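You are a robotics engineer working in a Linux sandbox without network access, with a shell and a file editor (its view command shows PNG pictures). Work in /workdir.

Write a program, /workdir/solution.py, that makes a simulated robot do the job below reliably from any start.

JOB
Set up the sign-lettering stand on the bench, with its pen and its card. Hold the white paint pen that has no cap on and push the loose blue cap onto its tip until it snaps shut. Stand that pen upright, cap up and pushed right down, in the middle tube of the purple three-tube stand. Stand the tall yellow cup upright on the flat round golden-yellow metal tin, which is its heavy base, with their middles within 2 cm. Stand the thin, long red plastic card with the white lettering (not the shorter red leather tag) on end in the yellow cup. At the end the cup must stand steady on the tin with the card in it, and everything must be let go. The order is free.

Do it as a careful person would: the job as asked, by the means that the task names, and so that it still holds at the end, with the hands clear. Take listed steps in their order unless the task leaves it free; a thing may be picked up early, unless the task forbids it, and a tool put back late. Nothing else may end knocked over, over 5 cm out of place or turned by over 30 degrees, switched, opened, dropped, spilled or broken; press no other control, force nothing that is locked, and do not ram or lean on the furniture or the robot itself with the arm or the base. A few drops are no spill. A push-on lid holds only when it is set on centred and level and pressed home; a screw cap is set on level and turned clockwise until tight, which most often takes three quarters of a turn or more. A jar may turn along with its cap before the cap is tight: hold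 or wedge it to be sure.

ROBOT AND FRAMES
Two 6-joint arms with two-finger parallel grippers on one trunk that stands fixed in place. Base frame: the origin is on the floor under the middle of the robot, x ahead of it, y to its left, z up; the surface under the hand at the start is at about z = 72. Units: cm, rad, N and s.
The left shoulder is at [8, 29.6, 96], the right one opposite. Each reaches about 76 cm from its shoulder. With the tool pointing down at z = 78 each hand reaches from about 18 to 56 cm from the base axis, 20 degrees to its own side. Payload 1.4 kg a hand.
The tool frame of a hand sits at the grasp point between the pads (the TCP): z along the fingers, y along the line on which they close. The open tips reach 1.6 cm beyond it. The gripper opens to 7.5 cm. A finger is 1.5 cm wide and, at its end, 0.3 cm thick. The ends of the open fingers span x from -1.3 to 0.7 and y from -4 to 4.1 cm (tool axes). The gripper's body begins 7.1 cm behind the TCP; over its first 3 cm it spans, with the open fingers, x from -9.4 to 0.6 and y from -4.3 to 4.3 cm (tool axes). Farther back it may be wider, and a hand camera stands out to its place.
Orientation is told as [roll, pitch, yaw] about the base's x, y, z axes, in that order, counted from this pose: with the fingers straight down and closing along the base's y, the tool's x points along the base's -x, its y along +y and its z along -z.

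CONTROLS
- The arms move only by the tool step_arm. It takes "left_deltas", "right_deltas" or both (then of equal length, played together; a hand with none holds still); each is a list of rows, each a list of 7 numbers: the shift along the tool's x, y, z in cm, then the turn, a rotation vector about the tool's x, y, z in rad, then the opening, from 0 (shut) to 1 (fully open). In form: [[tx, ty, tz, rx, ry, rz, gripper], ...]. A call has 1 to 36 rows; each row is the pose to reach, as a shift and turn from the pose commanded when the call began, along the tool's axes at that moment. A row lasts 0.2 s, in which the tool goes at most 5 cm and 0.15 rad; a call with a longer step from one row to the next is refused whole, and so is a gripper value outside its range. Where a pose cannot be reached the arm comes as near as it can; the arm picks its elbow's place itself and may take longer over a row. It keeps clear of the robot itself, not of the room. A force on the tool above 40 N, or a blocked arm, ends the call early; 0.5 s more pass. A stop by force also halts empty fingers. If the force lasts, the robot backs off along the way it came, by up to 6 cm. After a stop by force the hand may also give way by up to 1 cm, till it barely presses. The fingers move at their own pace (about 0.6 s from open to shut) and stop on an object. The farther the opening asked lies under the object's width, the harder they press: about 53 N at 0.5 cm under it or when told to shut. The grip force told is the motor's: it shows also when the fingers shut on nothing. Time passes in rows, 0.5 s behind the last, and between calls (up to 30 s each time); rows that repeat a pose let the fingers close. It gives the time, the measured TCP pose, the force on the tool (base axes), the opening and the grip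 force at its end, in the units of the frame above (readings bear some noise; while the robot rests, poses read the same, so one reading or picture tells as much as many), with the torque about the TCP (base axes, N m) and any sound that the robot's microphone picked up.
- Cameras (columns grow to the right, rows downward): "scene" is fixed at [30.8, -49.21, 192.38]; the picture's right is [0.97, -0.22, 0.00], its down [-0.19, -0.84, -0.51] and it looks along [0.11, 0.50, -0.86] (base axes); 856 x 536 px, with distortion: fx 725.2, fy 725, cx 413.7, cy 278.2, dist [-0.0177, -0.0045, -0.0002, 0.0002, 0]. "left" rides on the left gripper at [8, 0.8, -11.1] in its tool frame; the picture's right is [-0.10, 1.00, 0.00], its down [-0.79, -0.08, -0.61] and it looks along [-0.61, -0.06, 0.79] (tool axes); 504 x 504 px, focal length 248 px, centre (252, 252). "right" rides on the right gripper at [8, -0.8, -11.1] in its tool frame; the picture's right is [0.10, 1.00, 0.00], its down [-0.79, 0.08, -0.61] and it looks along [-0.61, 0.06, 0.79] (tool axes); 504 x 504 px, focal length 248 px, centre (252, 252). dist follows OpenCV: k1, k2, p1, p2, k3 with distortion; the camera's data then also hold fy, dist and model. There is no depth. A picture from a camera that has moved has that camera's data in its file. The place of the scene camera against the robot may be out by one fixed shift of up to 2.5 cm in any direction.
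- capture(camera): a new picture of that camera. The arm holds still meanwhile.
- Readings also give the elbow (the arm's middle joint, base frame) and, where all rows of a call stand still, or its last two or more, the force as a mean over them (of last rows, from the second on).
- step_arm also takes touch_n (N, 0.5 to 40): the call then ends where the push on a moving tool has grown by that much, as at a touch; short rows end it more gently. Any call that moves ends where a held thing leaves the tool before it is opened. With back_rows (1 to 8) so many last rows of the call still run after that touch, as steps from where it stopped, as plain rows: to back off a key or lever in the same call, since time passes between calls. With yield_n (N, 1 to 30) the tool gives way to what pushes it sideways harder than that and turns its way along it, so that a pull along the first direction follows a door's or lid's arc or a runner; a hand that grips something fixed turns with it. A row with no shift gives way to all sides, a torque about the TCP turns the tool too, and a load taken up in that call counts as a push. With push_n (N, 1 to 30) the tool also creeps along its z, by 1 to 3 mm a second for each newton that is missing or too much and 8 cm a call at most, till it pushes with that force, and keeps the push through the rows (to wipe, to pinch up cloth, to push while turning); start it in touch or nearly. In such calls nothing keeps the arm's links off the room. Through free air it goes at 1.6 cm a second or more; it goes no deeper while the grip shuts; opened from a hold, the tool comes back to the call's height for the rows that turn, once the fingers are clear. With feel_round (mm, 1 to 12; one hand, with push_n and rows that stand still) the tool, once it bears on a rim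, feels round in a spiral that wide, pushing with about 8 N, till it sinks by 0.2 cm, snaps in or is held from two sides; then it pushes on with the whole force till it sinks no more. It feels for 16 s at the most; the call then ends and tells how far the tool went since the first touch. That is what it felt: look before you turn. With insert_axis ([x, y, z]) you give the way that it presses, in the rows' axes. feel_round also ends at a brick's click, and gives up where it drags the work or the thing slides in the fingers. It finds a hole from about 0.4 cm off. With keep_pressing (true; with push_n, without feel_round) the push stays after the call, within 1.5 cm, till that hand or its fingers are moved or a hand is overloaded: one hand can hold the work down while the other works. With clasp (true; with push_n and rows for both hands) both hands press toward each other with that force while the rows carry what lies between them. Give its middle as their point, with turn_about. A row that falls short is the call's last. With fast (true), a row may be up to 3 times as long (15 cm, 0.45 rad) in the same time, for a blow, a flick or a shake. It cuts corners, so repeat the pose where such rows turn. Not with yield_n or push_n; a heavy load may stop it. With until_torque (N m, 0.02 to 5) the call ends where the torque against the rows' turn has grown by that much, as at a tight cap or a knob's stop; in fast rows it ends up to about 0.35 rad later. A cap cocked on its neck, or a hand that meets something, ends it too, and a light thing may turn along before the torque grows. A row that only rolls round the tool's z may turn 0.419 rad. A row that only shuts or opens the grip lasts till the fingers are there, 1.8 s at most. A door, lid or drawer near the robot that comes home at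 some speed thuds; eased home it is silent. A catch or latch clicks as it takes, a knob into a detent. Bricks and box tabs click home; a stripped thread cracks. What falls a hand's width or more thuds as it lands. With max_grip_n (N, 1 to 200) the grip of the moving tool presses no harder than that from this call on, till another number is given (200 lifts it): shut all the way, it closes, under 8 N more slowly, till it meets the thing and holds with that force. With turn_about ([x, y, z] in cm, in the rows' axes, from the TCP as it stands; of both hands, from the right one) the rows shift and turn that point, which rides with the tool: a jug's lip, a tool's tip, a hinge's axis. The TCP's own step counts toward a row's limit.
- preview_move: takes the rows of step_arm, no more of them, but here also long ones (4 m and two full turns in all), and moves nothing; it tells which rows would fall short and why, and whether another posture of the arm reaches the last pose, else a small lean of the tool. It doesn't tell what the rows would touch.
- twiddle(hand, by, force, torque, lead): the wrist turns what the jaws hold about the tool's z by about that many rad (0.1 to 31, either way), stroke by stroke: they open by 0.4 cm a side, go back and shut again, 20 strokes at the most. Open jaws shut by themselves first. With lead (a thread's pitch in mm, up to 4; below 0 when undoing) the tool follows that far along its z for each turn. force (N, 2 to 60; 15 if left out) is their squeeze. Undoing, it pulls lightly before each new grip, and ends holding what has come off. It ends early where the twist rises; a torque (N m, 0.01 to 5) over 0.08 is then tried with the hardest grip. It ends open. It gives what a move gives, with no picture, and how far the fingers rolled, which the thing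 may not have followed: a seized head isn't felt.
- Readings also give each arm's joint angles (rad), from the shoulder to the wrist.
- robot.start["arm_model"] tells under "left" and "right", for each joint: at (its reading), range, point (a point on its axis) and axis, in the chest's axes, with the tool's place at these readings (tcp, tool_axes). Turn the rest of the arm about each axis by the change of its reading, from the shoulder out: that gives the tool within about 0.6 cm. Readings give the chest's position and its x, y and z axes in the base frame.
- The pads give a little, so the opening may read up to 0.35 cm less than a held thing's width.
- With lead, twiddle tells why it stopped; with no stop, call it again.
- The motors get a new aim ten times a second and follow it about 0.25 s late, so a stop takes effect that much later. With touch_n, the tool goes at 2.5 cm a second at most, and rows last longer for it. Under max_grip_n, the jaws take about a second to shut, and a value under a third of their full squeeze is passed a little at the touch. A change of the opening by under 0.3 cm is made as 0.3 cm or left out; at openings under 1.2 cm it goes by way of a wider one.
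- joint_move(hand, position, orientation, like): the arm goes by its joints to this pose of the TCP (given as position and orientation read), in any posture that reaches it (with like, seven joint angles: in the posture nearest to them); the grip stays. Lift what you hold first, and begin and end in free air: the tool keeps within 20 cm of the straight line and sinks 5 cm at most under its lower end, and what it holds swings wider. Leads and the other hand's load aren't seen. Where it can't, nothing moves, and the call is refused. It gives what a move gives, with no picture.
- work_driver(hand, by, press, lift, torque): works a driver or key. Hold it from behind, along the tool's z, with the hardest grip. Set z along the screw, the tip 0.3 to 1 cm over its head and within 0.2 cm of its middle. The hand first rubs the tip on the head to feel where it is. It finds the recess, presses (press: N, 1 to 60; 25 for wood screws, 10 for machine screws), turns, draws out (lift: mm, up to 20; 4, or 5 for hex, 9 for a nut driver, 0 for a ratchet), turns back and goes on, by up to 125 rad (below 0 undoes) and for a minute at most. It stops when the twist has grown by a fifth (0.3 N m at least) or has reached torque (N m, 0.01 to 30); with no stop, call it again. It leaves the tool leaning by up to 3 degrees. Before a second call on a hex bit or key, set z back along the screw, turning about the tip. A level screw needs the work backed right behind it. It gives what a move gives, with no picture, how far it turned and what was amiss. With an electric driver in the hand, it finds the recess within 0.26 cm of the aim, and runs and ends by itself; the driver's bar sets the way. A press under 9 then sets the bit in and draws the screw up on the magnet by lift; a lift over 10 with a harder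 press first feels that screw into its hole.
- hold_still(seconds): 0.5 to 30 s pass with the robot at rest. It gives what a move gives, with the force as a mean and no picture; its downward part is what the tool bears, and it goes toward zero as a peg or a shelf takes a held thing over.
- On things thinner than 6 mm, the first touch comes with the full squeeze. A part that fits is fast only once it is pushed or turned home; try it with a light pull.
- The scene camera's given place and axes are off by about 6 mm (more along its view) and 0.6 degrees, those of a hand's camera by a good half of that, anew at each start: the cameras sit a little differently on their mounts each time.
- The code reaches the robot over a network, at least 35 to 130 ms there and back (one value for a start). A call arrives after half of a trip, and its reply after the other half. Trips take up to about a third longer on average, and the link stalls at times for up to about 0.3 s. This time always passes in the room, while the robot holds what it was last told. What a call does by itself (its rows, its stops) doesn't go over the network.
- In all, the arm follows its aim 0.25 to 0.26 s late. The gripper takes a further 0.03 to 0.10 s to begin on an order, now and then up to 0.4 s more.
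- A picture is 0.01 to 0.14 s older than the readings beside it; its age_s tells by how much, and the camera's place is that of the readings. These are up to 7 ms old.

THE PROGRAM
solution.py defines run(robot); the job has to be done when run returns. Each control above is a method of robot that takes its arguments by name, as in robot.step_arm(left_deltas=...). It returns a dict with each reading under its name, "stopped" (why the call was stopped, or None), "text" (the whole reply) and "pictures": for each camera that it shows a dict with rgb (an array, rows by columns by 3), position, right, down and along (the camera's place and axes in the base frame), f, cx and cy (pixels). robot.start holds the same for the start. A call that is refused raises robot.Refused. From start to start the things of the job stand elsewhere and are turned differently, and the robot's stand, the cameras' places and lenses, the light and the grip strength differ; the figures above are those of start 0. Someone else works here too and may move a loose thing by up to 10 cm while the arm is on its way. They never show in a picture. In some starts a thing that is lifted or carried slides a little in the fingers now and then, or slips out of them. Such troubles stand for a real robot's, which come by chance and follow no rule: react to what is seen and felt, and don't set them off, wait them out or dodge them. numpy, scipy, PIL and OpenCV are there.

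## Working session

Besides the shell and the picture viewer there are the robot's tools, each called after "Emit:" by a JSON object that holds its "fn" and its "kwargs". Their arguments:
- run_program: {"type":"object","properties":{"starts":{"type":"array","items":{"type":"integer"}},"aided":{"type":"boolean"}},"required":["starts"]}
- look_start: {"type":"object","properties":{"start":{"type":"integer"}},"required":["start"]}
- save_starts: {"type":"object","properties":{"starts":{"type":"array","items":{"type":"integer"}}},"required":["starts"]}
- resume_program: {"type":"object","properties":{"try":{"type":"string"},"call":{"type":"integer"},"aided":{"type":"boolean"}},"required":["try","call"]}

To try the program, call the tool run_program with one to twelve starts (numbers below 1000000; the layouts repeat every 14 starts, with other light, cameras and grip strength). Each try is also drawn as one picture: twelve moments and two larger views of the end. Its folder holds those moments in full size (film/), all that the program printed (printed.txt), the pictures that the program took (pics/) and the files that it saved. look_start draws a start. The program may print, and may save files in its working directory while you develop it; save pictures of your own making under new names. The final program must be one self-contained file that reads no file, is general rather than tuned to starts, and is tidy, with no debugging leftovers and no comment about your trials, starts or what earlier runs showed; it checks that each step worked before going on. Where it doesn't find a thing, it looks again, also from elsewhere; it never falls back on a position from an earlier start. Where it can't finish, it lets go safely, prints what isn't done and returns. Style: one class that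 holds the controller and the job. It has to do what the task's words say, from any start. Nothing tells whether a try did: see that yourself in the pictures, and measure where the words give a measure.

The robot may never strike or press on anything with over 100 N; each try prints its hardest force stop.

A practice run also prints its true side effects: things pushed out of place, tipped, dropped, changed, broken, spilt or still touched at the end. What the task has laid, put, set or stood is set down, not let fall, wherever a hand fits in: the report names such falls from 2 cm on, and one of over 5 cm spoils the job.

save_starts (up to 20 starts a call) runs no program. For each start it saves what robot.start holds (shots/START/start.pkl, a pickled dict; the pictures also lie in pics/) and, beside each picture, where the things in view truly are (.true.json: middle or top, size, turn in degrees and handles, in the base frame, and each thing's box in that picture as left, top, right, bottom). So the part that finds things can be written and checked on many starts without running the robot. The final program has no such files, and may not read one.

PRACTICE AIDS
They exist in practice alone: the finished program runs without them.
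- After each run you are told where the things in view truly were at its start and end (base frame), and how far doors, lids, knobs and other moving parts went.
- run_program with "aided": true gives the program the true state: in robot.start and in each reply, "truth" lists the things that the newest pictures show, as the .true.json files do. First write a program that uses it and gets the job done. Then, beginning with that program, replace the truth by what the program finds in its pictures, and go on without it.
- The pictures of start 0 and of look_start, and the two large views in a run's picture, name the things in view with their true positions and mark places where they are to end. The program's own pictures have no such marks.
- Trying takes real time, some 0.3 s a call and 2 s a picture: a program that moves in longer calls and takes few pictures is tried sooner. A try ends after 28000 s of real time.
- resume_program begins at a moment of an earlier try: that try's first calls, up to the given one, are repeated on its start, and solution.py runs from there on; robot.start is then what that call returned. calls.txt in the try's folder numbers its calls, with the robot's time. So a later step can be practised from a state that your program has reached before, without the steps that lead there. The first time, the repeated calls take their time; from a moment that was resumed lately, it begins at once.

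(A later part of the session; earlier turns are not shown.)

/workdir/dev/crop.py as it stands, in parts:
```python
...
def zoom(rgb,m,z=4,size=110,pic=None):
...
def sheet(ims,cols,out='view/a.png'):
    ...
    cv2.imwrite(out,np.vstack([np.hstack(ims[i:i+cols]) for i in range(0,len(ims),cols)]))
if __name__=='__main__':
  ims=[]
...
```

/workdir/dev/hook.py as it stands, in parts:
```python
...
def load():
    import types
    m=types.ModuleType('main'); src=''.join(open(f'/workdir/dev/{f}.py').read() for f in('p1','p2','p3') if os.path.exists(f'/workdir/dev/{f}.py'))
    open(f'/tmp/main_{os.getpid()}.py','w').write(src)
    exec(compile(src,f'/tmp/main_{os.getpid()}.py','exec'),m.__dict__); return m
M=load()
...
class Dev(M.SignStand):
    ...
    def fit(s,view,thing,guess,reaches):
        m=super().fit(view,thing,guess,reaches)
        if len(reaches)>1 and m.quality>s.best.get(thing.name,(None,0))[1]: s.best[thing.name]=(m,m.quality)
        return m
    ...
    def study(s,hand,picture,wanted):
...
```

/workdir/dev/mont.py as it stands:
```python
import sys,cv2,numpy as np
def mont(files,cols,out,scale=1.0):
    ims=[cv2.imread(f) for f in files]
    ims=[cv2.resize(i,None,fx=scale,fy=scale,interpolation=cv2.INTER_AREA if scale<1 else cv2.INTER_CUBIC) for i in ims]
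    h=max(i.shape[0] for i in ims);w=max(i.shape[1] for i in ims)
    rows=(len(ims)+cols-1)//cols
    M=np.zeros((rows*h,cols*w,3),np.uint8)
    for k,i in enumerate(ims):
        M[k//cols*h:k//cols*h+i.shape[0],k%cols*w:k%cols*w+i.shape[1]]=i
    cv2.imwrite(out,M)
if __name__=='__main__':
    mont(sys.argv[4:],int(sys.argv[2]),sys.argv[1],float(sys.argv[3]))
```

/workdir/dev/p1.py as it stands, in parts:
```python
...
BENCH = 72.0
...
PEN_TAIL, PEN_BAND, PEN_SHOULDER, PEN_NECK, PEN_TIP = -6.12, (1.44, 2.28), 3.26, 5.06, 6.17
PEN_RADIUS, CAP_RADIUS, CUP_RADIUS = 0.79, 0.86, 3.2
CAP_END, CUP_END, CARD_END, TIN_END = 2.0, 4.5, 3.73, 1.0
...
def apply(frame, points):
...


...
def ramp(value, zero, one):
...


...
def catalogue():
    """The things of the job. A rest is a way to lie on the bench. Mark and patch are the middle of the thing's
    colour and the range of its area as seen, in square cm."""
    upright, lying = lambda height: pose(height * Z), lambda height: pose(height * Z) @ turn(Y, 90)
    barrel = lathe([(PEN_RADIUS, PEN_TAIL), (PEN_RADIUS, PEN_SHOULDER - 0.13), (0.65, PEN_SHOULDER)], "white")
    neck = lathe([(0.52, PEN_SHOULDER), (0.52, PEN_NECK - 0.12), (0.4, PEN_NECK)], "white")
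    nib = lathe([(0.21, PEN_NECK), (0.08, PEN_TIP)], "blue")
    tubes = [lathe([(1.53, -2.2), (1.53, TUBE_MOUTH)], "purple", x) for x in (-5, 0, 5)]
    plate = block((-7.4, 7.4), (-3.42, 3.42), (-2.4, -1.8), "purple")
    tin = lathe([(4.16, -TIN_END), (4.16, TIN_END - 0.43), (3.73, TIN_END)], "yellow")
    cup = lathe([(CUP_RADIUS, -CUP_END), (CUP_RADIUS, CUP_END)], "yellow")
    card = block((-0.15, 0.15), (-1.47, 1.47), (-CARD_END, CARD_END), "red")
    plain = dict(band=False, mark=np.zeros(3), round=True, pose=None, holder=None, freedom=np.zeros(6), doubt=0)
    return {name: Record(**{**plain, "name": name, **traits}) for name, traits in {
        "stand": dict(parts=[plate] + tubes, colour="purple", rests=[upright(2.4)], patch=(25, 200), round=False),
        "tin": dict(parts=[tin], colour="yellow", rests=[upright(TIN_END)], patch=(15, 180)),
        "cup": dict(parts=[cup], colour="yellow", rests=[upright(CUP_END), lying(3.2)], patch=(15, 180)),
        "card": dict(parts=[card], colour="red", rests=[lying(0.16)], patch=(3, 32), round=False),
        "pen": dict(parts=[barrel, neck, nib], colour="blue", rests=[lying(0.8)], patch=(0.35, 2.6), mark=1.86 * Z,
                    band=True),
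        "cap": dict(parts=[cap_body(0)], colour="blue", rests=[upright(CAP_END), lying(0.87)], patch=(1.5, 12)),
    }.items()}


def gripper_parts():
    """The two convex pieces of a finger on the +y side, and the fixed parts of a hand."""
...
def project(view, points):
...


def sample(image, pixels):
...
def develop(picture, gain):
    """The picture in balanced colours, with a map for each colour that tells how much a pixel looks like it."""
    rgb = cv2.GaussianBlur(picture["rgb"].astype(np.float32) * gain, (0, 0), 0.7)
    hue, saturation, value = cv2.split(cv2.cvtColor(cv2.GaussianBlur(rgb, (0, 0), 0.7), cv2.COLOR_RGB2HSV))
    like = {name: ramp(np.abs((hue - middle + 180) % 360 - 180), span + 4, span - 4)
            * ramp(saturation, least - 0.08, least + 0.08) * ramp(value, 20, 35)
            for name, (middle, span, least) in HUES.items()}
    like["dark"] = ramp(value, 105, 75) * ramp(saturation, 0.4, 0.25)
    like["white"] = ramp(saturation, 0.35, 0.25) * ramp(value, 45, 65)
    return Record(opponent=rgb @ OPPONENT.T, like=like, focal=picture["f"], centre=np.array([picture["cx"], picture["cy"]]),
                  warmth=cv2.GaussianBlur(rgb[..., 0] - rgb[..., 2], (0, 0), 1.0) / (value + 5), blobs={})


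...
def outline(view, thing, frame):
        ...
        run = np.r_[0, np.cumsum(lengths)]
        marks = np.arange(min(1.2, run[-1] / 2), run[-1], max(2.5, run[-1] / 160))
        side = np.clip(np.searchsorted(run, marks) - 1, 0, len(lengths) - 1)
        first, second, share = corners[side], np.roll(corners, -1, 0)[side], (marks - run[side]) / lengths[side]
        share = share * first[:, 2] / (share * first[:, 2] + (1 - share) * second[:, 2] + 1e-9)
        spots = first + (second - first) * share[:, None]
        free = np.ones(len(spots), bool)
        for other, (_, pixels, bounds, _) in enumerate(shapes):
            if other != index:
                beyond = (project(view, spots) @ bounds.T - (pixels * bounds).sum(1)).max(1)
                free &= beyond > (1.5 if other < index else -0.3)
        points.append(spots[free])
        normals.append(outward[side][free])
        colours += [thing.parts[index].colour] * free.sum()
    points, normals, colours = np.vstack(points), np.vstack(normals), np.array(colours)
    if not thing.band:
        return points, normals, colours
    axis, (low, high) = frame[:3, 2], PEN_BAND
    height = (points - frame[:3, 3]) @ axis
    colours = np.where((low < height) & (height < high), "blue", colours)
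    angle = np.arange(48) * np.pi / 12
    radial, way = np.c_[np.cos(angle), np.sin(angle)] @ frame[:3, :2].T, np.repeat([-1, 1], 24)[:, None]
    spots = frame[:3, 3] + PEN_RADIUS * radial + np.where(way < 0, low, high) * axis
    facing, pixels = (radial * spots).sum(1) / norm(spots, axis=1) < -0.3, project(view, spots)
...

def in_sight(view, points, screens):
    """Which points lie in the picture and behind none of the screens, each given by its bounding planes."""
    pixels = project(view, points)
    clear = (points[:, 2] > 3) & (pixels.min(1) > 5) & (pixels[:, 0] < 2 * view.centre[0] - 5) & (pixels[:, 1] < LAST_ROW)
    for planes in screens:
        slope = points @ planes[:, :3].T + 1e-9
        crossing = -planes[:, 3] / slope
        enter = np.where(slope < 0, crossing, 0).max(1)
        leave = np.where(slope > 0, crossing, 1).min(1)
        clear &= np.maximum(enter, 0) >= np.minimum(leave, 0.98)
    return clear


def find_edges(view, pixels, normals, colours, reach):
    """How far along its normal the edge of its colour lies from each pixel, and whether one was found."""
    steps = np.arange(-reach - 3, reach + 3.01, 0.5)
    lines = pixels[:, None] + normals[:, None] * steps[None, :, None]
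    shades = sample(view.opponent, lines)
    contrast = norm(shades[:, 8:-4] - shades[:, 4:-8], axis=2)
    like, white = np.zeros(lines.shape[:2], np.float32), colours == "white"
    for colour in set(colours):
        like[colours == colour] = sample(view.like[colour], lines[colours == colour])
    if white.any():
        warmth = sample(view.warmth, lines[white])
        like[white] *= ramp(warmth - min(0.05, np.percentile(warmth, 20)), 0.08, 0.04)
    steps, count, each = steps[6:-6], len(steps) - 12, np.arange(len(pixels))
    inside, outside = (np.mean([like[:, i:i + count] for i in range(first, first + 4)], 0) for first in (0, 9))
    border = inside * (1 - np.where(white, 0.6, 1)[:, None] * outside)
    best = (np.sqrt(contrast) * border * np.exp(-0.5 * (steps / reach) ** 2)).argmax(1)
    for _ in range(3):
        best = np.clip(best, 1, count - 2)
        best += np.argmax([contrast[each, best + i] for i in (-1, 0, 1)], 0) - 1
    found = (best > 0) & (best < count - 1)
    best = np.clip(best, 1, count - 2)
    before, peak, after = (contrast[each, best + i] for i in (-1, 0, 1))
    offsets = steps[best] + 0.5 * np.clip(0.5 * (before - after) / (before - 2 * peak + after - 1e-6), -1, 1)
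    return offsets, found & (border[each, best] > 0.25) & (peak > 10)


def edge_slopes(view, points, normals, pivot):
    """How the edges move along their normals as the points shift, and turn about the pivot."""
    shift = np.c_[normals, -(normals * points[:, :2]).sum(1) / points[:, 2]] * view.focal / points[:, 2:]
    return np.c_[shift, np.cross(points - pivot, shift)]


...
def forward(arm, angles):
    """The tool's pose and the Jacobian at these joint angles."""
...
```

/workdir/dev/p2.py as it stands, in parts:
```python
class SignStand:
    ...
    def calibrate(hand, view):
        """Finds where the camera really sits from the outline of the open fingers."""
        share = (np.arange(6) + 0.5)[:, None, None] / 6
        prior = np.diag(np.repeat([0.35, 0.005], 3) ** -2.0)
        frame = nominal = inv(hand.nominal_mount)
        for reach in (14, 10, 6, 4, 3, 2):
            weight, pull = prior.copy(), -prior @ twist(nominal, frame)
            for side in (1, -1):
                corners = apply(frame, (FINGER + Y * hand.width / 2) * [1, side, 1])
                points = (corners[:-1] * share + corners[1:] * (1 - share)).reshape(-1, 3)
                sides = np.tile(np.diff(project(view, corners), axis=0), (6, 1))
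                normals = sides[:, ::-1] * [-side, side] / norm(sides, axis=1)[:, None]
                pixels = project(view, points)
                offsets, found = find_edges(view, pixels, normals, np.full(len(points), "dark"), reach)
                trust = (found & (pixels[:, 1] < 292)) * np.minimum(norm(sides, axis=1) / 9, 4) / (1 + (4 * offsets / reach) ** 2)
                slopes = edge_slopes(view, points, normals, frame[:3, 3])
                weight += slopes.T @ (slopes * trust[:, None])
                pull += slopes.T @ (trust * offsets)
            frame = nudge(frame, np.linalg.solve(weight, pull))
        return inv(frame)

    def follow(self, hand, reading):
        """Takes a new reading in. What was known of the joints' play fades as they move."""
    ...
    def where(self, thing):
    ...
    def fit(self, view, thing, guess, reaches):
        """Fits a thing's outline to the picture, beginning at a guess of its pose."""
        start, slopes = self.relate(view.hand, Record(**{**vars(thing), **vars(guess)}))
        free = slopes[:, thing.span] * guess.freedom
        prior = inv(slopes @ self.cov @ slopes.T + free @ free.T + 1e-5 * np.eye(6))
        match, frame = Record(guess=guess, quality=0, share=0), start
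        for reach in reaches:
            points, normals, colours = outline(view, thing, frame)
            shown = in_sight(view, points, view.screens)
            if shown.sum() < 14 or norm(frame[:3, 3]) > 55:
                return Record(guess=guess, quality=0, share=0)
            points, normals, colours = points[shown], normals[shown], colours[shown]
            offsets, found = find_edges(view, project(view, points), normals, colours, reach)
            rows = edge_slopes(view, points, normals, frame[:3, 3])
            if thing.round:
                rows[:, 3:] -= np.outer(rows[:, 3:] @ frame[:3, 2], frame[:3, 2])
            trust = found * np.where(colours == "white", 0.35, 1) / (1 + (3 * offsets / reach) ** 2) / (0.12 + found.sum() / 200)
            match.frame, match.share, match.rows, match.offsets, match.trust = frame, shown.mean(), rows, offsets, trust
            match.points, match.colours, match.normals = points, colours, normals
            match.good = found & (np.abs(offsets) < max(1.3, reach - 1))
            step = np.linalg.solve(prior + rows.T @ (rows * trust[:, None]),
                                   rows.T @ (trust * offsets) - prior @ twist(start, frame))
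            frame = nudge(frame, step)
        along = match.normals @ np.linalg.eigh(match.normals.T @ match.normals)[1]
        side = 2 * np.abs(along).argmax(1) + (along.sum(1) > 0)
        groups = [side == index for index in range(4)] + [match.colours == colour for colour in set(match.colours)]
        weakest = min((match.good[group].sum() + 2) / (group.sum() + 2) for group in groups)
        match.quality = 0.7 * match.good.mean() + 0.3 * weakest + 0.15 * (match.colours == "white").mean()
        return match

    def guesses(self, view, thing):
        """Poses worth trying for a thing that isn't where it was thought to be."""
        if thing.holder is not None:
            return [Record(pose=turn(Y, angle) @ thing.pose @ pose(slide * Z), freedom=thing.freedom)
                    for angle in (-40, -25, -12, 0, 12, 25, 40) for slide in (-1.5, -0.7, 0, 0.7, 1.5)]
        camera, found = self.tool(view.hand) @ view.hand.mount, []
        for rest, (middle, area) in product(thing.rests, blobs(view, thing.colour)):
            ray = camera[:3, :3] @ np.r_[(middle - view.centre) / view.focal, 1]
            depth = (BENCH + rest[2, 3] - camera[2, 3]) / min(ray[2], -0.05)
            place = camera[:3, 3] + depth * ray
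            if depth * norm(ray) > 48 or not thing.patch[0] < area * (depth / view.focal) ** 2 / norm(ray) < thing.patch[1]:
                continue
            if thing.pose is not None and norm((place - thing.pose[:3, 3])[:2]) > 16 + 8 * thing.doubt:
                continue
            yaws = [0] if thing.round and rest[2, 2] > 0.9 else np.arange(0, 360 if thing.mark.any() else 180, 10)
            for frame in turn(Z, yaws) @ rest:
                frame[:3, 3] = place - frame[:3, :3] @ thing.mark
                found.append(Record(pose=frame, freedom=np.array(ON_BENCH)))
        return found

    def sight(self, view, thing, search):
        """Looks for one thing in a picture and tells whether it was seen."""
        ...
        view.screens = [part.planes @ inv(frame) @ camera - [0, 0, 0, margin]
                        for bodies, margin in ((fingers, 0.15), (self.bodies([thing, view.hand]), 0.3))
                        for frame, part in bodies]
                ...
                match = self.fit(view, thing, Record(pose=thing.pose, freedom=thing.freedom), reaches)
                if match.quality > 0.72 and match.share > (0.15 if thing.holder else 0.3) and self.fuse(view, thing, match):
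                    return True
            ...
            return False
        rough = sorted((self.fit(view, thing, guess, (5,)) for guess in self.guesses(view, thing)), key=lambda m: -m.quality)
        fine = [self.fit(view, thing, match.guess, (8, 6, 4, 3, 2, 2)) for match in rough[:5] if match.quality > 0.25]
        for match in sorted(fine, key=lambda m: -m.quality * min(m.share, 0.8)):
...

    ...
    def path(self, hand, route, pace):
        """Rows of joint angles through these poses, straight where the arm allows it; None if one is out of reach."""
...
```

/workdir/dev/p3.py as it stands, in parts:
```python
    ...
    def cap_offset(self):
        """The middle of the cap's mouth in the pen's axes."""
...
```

View /workdir/runs/005_start1/film.png

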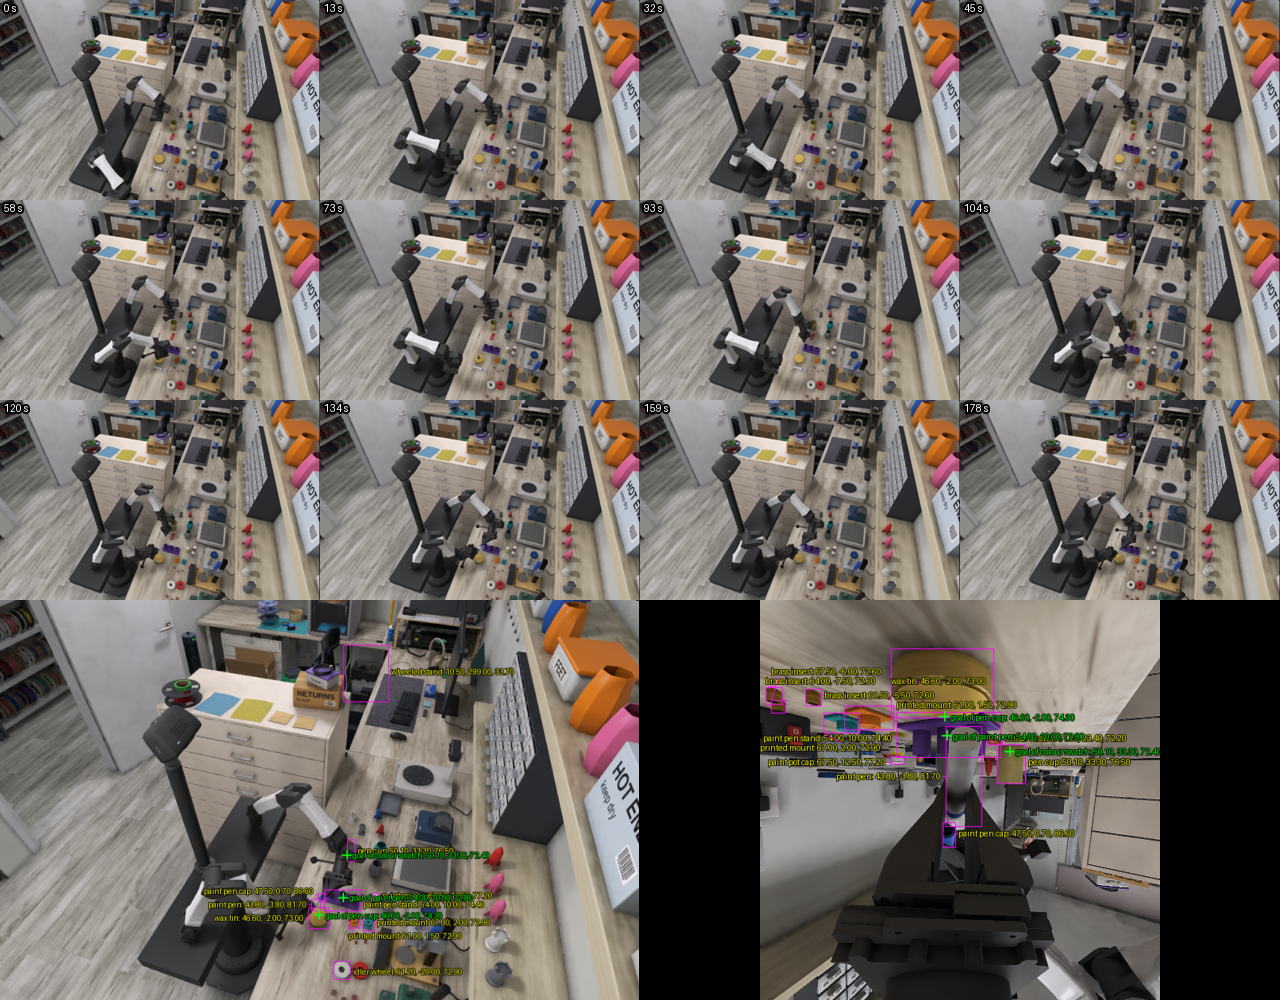

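```bash
cd /workdir; r=runs/005_start1; python3 dev/mont.py view/a.png 2 0.9 $r/ov/082.jpg $r/ov/083.jpg $r/ov/120.jpg $r/ov/121.jpg $r/ov/136.jpg $r/ov/059.jpg; head -8 $r/log.txt | cut -c1-250; grep -o "^\[[0-9]*\].*stand[?]* q[^|]*" $r/log.txt | cut -c1-90 | head
```

```text
[0] look l [] True 0.2s cup? q0.96 s0.4 m-1 | card q0.97 s1.0 m2[ 0.49 -1.5 -0.04]
[0] look r [] True 0.1s tin? q0.32 s1.0 m-1 | cap q1.00 s1.0 m1[ 0.52 0.82 -0. ]
[1] travel left [46.  26.  88.8] err [0.13 0.03 0.01] [ 0.1 -0.2  0. ] F[-1.2, -0.8, 0.3]
[2] look l [] True 0.2s cup q0.88 s0.9 m4[-0.2 -0.6 -0.01] | card q1.00 s1.0 m3[-0.1 -0.65 -0.03]
[3] travel right [ 46.  -24.   88.8] err [-0.17  0.05 -0.08] [-0.2  0.4  0.1] F[-4.0, -1.6, -0.7]
[4] look r [] True 0.2s pen q0.92 s1.0 m1[ 1.15 1.06 -0.01] | cap q1.00 s1.0 m6[0.77 0.57 0. ]
[5] travel right [46.4 -7.5 88.8] err [-0.15  0.08 -0.09] [0.  0.2 0. ] F[-5.5, -2.7, -0.7]
[6] look r [] True 0.1s tin q0.95 s1.0 m5[0.12 0.01 0. ] | cup q1.00 s0.7 m3[-0.14 0.2 -0.01] | card q0.95 s1.0 m2[-0.03 0.18 -0.03] | pen q0.91 s1.0 m4[ 0.32 -0.07 -0.01]
[16] look l ['stand'] False 0.1s stand? q0.35 s1.0 m-1 
[22] look r ['stand'] True 0.1s stand q1.00 s0.7 m1 
[40] look r ['tin', 'cap'] True 0.1s stand q0.97 s0.6 m1[0.21 0.07 0.01] 
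[42] look r ['tin', 'cap'] True 0.1s stand q1.00 s0.6 m0[0.21 0.08 0.01] 
[50] look l ['cap'] True 0.1s stand q0.99 s0.8 m7[0.28 0.06 0.02] 
[53] look l ['cap'] True 0.1s stand q0.97 s0.4 m2[0.28 0.04 0.03] 
[55] look l ['cap'] True 0.1s stand? q0.96 s0.2 m-1 
[59] look l ['cap'] True 0.1s stand? q0.97 s0.2 m-1 
[63] look r ['pen'] True 0.1s stand q1.00 s0.7 m1[0.26 0.01 0.04] 
[70] look r ['pen'] True 0.1s stand q1.00 s0.5 m1[0.26 0.01 0.04] 
```

View /workdir/view/a.png

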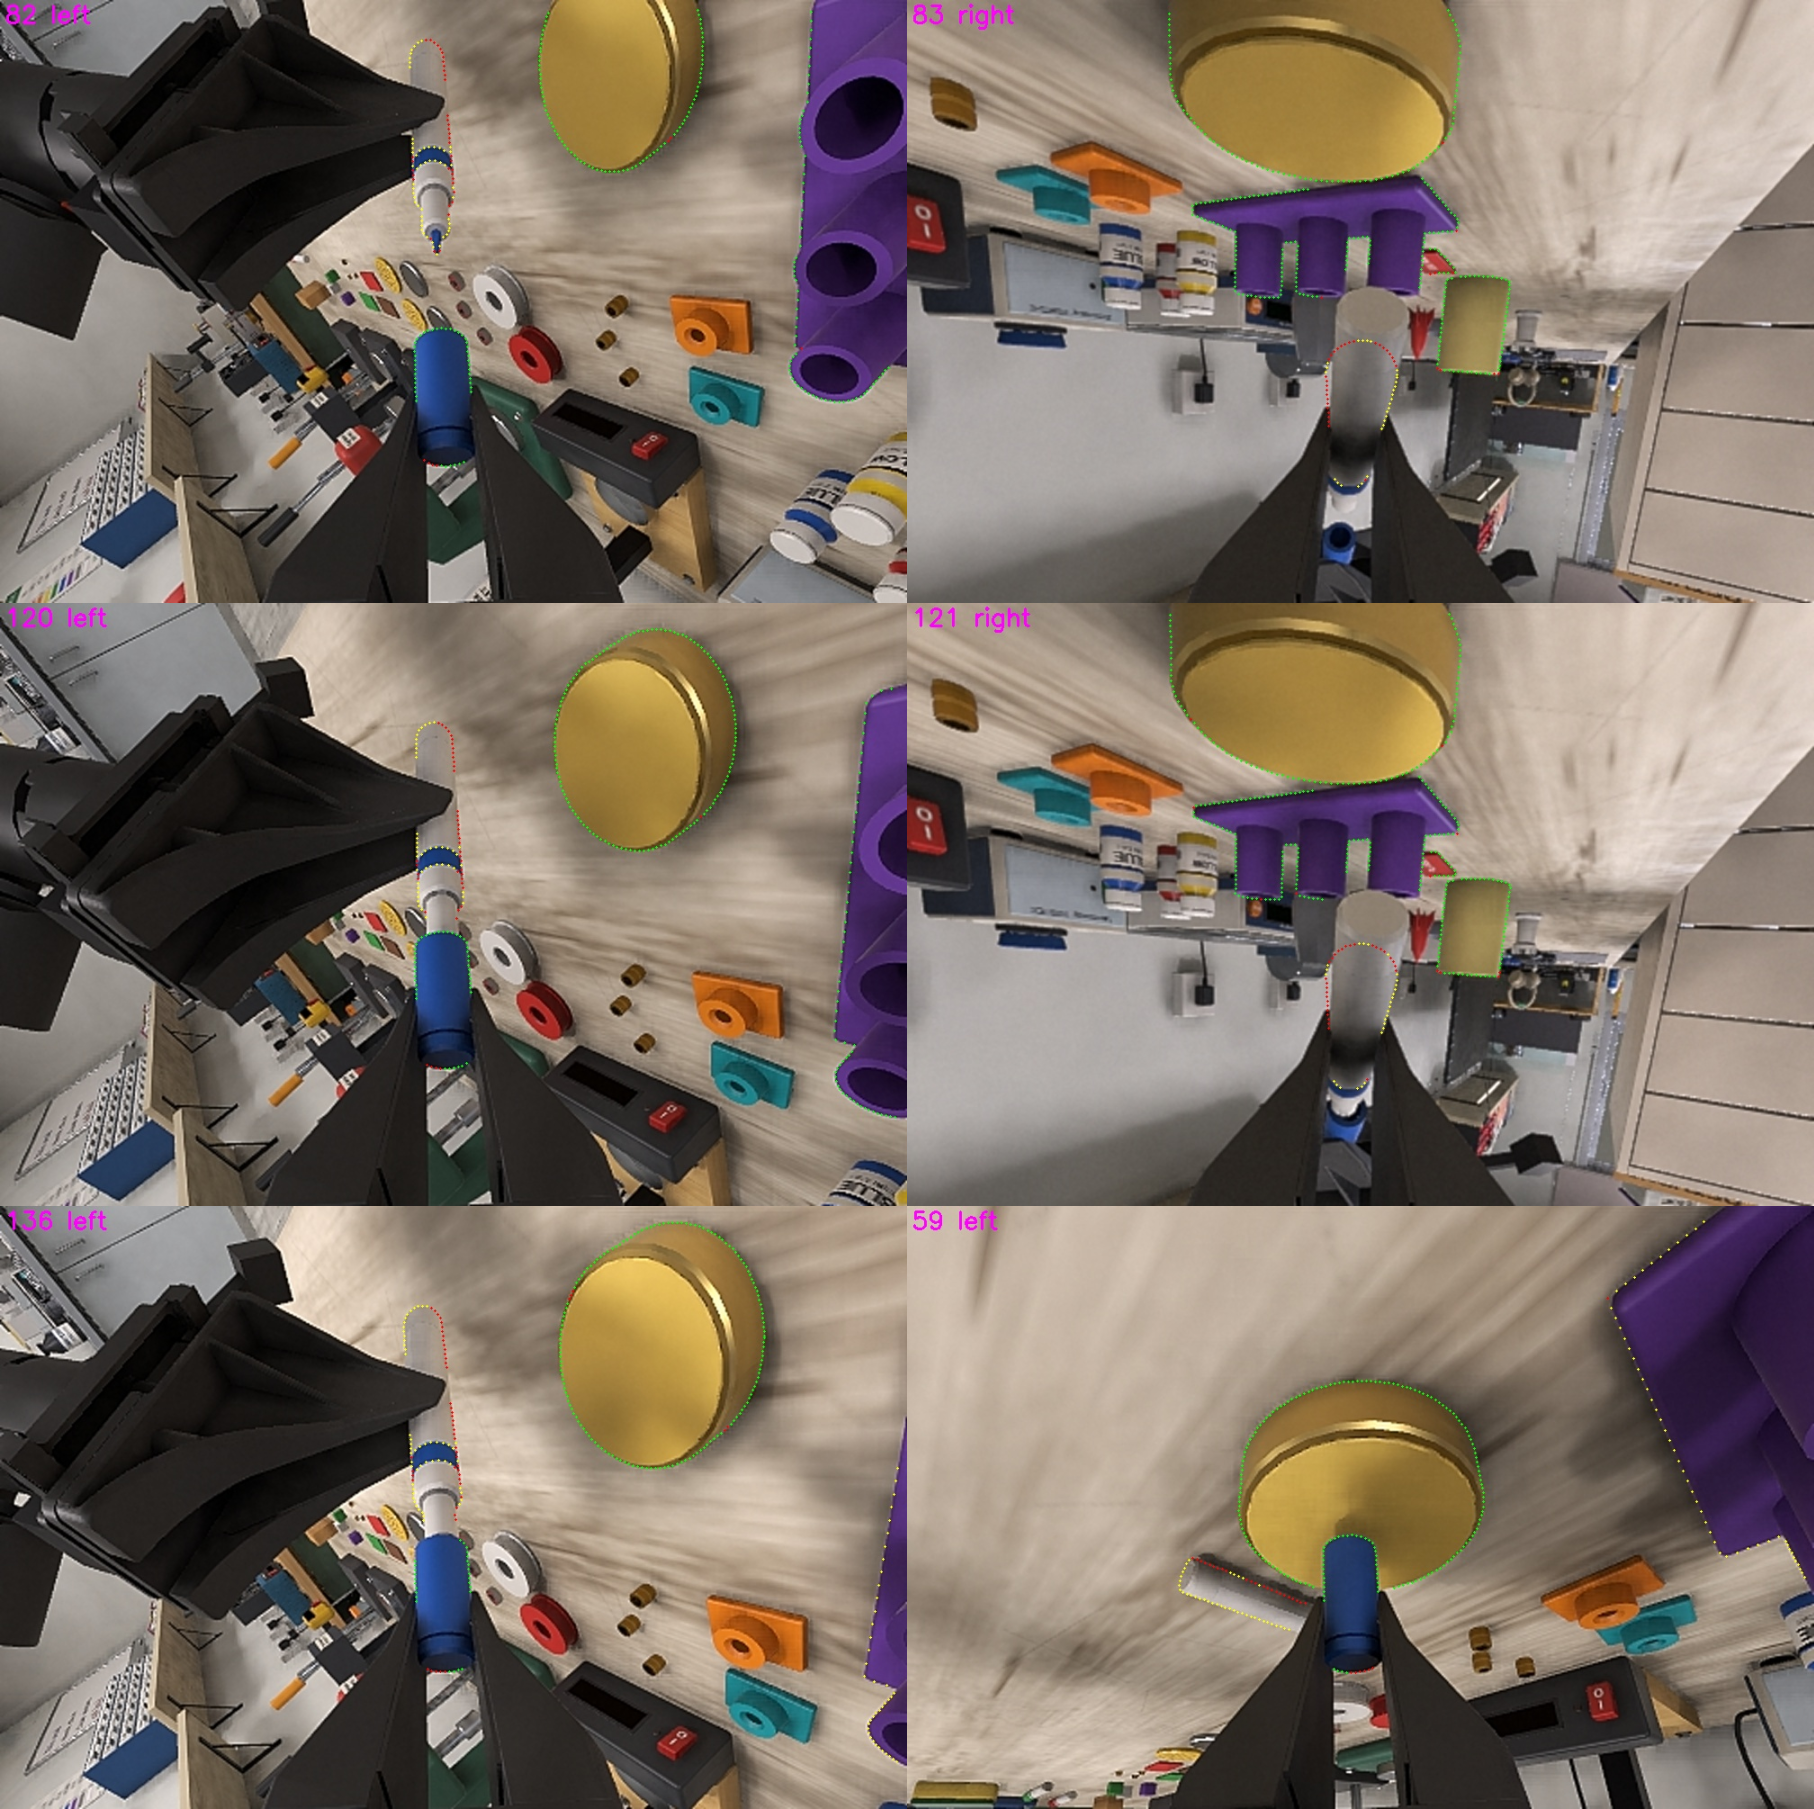

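```bash
cd /workdir; cat > dev/rp.py <<'E'
"replay saved looks: rp.py run k[,k..] [thing] ; a+b runs them in sequence"
import sys;sys.path.insert(0,'/workdir/dev')
from hook import *
from crop import zoom,sheet
def restore(d,path,robot=None):
    S=pickle.load(open(path,'rb')); cat=M.catalogue()
    d.finger,d.fixed=M.gripper_parts(); d.things=S['things']; d.hands=tuple(S['hands']); d.left,d.right=d.hands; d.cov=S['cov']; d.heard=''
    for k,v in S.get('extra',{}).items(): setattr(d,k,v)
    for t in d.things:
        capped=t.name=='pen' and t.parts[-1].corners[:,2].max()>6.5
        for k,v in vars(cat[t.name]).items():
            if k not in('pose','holder','freedom','doubt') and not(capped and hasattr(t,k)) or not hasattr(t,k): setattr(t,k,v)
        setattr(d,t.name,t)
    return S
def offline(run,k):
    d=Dev.__new__(Dev); d.out='/tmp/o'; d.f=sys.stdout; d.k=0
    S=restore(d,f'/workdir/runs/{run}/st/{k}.pkl'); d.robot=M.Record(n=k,fresh=S['truth']); return d,S
def replay(run,ks):
    d,S=offline(run,ks[0])
    for k in ks:
        S=pickle.load(open(f'/workdir/runs/{run}/st/{k}.pkl','rb')); d.robot.n=k; d.robot.fresh=S['truth']
        for h,g in zip(d.hands,S['hands']): d.follow(h,M.forward(h.arm,g.angles)[0]); h.width=g.width
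        d.study(getattr(d,S['hand']),S['picture'],[getattr(d,n) for n in S['wanted']])
        yield d,S
if __name__=='__main__':
    ims=[]
    for grp in sys.argv[2].split(','):
        for d,S in replay(sys.argv[1],[int(k) for k in grp.split('+')]):
            if len(sys.argv)>3:
                ms=[d.fused[n][0] if n in d.fused else d.best[n][0] for n in sys.argv[3].split(',') if n in d.best]
                if ms: ims.append(zoom(S['picture']['rgb'],M.Record(points=np.vstack([m.points for m in ms]),good=np.concatenate([m.good for m in ms]))))
            else: ims.append(d.img)
    if ims: sheet(ims,min(len(ims),4 if len(sys.argv)>3 else 2))
E
python3 - <<'E'
import sys;sys.path.insert(0,'dev')
from rp import *
ims=[]
for k,(x,y) in ((82,(240,100)),(85,(242,140)),(83,(243,285)),(92,(243,285))):
    S=pickle.load(open(f'runs/005_start1/st/{k}.pkl','rb')); h=[h for h in S['hands'] if h.name==S['hand']][0]
    v=M.develop(S['picture'],h.gain)
    r=50 if k in(82,85) else 30
    c=lambda a:cv2.resize(a[y-r:y+r,x-r:x+r],(440,440),interpolation=cv2.INTER_CUBIC)
    ims.append((c(S['picture']['rgb'][...,::-1]),c(np.dstack([np.clip(v.warmth*800+60,0,255).astype(np.uint8)]*3))))
    if k==82:
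        for row in(35,75,105): print(S['picture']['rgb'][row,224:258:2,1],(v.warmth[row,224:258:2]*100).round().astype(int))
sheet([a for a,b in ims]+[b for a,b in ims],4)
E
```

```text
[159 158 146 137 133 137 138 139 139 142 136 150 128 118 106 100  97] [ 6  5  0 -3 -3 -2  0  2  4  6  8  9 10 11 13 13 14]
[ 13  12  50 102 102 120 129 139 135 134 136 134 132 171 169 166 166] [ 7  7  1 -3 -5 -5 -4 -2 -1  1  3  6  8  6  5  6  5]
[167 173 171 202 223 109 122 183 157 140 127  82  83 141 175 173 167] [ 6  6  3 -4 -7 -7 -6 -5 -5 -4 -3 -3 -3  1  4  5  6]
```

View /workdir/view/a.png

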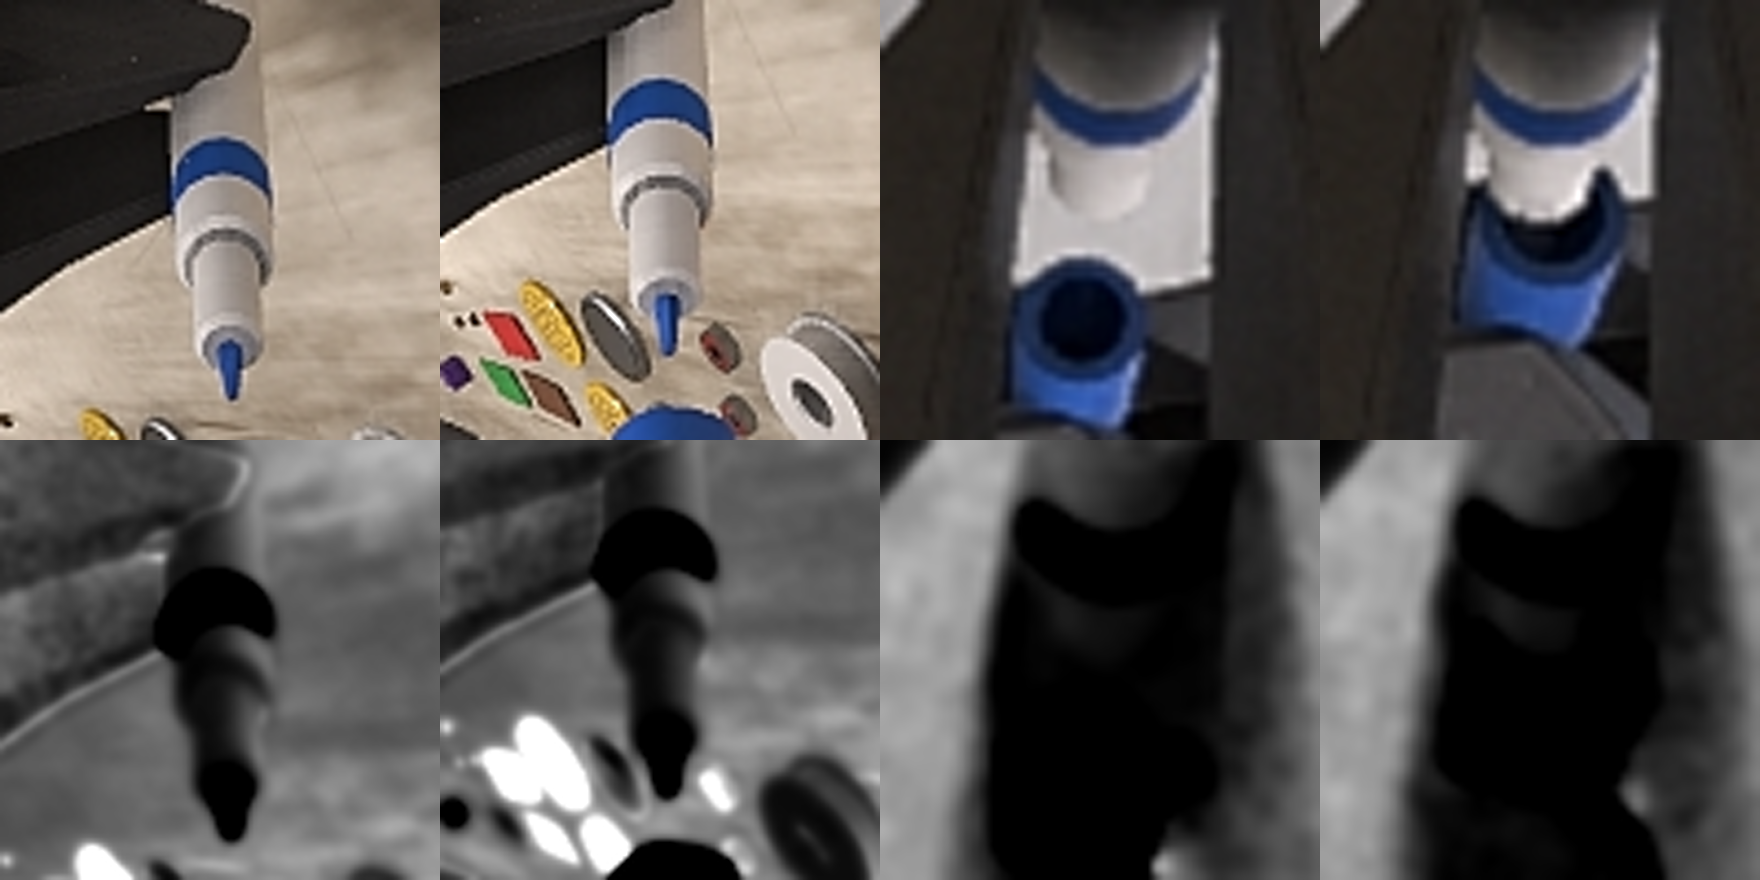

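```bash
cd /workdir; python3 - <<'E'
s=open('dev/p1.py').read()
s=s.replace("            if other != index:\n","            if other != index and thing.parts[other].colour == thing.parts[index].colour:\n")
a=s.index("    if not thing.band:"); b=s.index("def in_sight")
s=s[:a]+'''    axis, angle = frame[:3, 2], np.arange(24) * np.pi / 12
    radial = np.c_[np.cos(angle), np.sin(angle)] @ frame[:3, :2].T
    rings = []
    if thing.name == "pen":
        height = (points - frame[:3, 3]) @ axis
        colours = np.where((PEN_BAND[0] < height) & (height < PEN_BAND[1]), "blue", colours)
        rings = [(PEN_RADIUS, z, radial, way * axis, "blue") for z, way in zip(PEN_BAND, (-1, 1))]
    elif thing.name == "cap":
        rings = [(CAP_BORE, -CAP_END, -axis, -radial, "bore")]
    for radius, z, surface, outward, colour in rings:
        spots = frame[:3, 3] + radius * radial + z * axis
        facing, pixels = (surface * spots).sum(1) / norm(spots, axis=1) < -0.3, project(view, spots)
        across = (project(view, spots + 0.01 * np.cross(axis, radial)) - pixels)[:, ::-1] * [1, -1]
        across *= np.sign((across * (project(view, spots + 0.01 * outward) - pixels)).sum(1))[:, None]
        across /= norm(across, axis=1)[:, None] + 1e-12
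        points, normals = np.vstack([points, spots[facing]]), np.vstack([normals, across[facing]])
        colours = np.append(colours, np.full(facing.sum(), colour))
    return points, normals, colours


'''+s[b:]
s=s.replace("PEN_RADIUS, CAP_RADIUS, CUP_RADIUS = 0.79, 0.86, 3.2","PEN_RADIUS, CAP_RADIUS, CAP_BORE, CUP_RADIUS = 0.79, 0.86, 0.56, 3.2")
s=s.replace("band=False, ","").replace("mark=1.86 * Z,\n                    band=True","mark=1.86 * Z")
s=s.replace('patch=(25, 200), round=False','patch=(25, 200), mark=-Z, round=False')
s=s.replace('''    like["white"] =''','''    like["bore"] = like["blue"]
    like["white"] =''')
a=s.index("def find_edges"); b=s.index("def edge_slopes")
s=s[:a]+'''def find_edges(view, pixels, normals, colours, reach):
    """How far along its normal the edge of its colour lies from each pixel, and how sure that is: 1 if the
    colours on its two sides are right, 0.5 for any edge close by where colour tells little, 0 for none."""
    steps = np.arange(-reach - 3, reach + 3.01, 0.5)
    lines = pixels[:, None] + normals[:, None] * steps[None, :, None]
    along = normals[:, None, ::-1] * [1, -1]
    shades = np.mean([sample(view.opponent, lines + side * along) for side in (-1, 0, 1)], 0)
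    contrast = norm(shades[:, 8:-4] - shades[:, 4:-8], axis=2)
    like, white = np.zeros(lines.shape[:2], np.float32), colours == "white"
    for colour in set(colours):
        like[colours == colour] = sample(view.like[colour], lines[colours == colour])
    if white.any():
        warmth = sample(view.warmth, lines[white])
        like[white] *= ramp(warmth - min(0.05, np.percentile(warmth, 20)), 0.08, 0.04)
    steps, count, each = steps[6:-6], len(steps) - 12, np.arange(len(pixels))
    inside, outside = (np.mean([like[:, i:i + count] for i in range(first, first + 4)], 0) for first in (0, 9))
    border = inside * (1 - np.where(white, 0.6, 1)[:, None] * outside)
    faint = (white | (colours == "bore")) & (reach <= 4)
    best = (np.sqrt(contrast) * (border + 0.5 * faint[:, None]) * np.exp(-0.5 * (steps / reach) ** 2)).argmax(1)
    for _ in range(3):
        best = np.clip(best, 1, count - 2)
        best += np.argmax([contrast[each, best + i] for i in (-1, 0, 1)], 0) - 1
    found = (best > 0) & (best < count - 1)
    best = np.clip(best, 1, count - 2)
    before, peak, after = (contrast[each, best + i] for i in (-1, 0, 1))
    offsets = steps[best] + 0.5 * np.clip(0.5 * (before - after) / (before - 2 * peak + after - 1e-6), -1, 1)
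    return offsets, (found & (peak > 7)) * np.maximum(border[each, best] > 0.25, 0.5 * faint)


'''+s[b:]
open('dev/p1.py','w').write(s)
s=open('dev/p2.py').read()
s=s.replace("trust = (found & (pixels[:, 1] < 292)) *","trust = found * (pixels[:, 1] < 292) *")
s=s.replace("shown = in_sight(view, points, view.screens)","own = [part.planes @ inv(frame) + [0, 0, 0, 0.05] for part in thing.parts]\n            shown = in_sight(view, points, view.screens + own)")
s=s.replace("match.good = found & (np.abs(offsets) < max(1.3, reach - 1))","match.good = found * (np.abs(offsets) < max(1.3, reach - 1))")
s=s.replace("depth = (BENCH + rest[2, 3] - camera[2, 3])","depth = (BENCH + apply(rest, thing.mark)[2] - camera[2, 3])")
s=s.replace("self.fit(view, thing, guess, (5,))","self.fit(view, thing, guess, (10, 5))").replace("(8, 6, 4, 3, 2, 2)) for","(10, 8, 5, 4, 3, 2, 2)) for")
s=s.replace("((fingers, 0.15),","((fingers, 0.06),")
s=s.replace("if match.quality > 0.72 and match.share > (0.15 if thing.holder else 0.3)","if match.quality > (0.6 if thing.holder else 0.72) and match.share > (0.15 if thing.holder else 0.3)")
open('dev/p2.py','w').write(s)
s=open('dev/hook.py').read()
s=s.replace("if len(reaches)>1 and","if len(reaches)>2 and")
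open('dev/hook.py','w').write(s)
s=open('dev/rp.py').read()
s=s.replace("            if len(sys.argv)>3:","            if d.cap.holder and d.pen.holder: print('   offset',d.cap_offset(),np.degrees((M.inv(d.where(d.pen))@d.where(d.cap))[:2,2]))\n            if len(sys.argv)>3:")
open('dev/rp.py','w').write(s)
E
python3 dev/rp.py 005_start1 80+82+83+85+86+91+92+120+121+126+127+136 pen,cap | sed 's/stand[?]* q[^|]*| //; s/tin[?]* q[^|]*| //; s/cup[?]* q[^|]*| //; s/card[?]* q[^|]*| //'; cp view/a.png view/b.png; python3 dev/rp.py 005_start1 2,9,13,16 | cut -c1-100
```

```text
[80] look r ['pen'] True 0.1s pen q0.74 s0.8 m0[ 0.2 -0.2 -0.08] | cap q0.86 s0.5 m2[ 0.29 0.13 -0.05]
   offset [19.78 10.13 10.4 ] [-44.71  -0.22]
[82] look l ['pen', 'cap'] True 0.1s pen q0.77 s0.8 m3[0.33 0.11 0.05] | cap q0.89 s0.7 m3[ 0.38 -0.12 -0.06]
   offset [-0.01 -0.12 10.2 ] [-0.35 -1.08]
[83] look r ['pen', 'cap'] True 0.1s pen q0.73 s0.8 m1[ 0.33 0.01 -0.07] | cap q0.80 s0.7 m7[ 0.25 0.03 -0.04]
   offset [-0.06  0.07 10.4 ] [-0.32  0.62]
[85] look l ['pen', 'cap'] True 0.1s pen q0.79 s0.8 m2[0.32 0.12 0.05] | cap q0.79 s0.7 m1[ 0.33 -0.03 0.05]
   offset [0.05 0.15 7.93] [ 0.35 -0.47]
[86] look r ['pen', 'cap'] True 0.1s pen q0.73 s0.8 m1[ 0.33 0.03 -0.06] | cap q0.93 s0.5 m4[ 0.32 -0.04 0.03]
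   offset [0.01 0.23 8.03] [ 0.14 -0.56]
[91] look l ['pen', 'cap'] True 0.1s pen q0.78 s0.6 m2[0.3 0.11 0.02] | cap q0.76 s0.7 m0[ 0.24 -0.01 -0.05]
   offset [0.05 0.15 6.38] [ 0.3  -1.74]
[92] look r ['pen', 'cap'] True 0.1s pen q0.75 s0.8 m1[ 0.32 0.03 -0.06] | cap q0.93 s0.3 m2[ 0.24 -0.01 -0.04]
   offset [0.   0.21 6.47] [ 0.2  -1.64]
[120] look l ['pen', 'cap'] True 0.1s pen q0.71 s0.6 m1[0.28 0.1 0.09] | cap q0.83 s0.7 m0[0.33 0.04 0.06]
   offset [-0.03  0.11  5.37] [ 0.33 -1.72]
[121] look r ['pen', 'cap'] False 0.1s pen q0.74 s0.8 m1[ 0.29 -0.  -0.02]
   offset [-0.08  0.18  5.5 ] [ 0.19 -1.64]
[126] look l ['pen', 'cap'] True 0.1s pen q0.76 s0.6 m0[0.33 0.14 0.07] | cap q0.82 s0.7 m0[ 0.29 0.03 -0.04]
   offset [0.12 0.03 5.04] [-0.41 -0.83]
[127] look r ['pen', 'cap'] False 0.1s pen q0.77 s0.8 m1[ 0.33 0.01 -0.03]
   offset [0.11 0.12 5.17] [-0.51 -0.73]
[136] look l ['pen', 'cap'] True 0.1s pen q0.75 s0.6 m7[0.24 0.3 0.08] | cap q0.79 s0.5 m1[ 0.25 -0.13 -0.16]
   offset [-0.08 -0.67  4.72] [-1.45  0.48]
[2] look l [] True 0.5s stand q1.00 s1.0 m1[ 0.07 -0.65 0. ] | tin? q0.15 s1.0 m-1 | cup q0.89 s0.9 
[9] look l [] True 0.3s stand q1.00 s1.0 m2[0.17 0.15 0. ] | tin q0.98 s1.0 m2[ 0.22 -0.07 0.01] | c
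[13] look l ['stand'] True 0.3s stand q1.00 s1.0 m1[0.24 0.12 0. ] | tin q1.00 s1.0 m4[ 0.26 -0.06 0
[16] look l ['stand'] False 0.4s stand? q0.40 s1.0 m-1 | tin q0.93 s1.0 m4[ 0.25 -0.06 0.03] | card?
```

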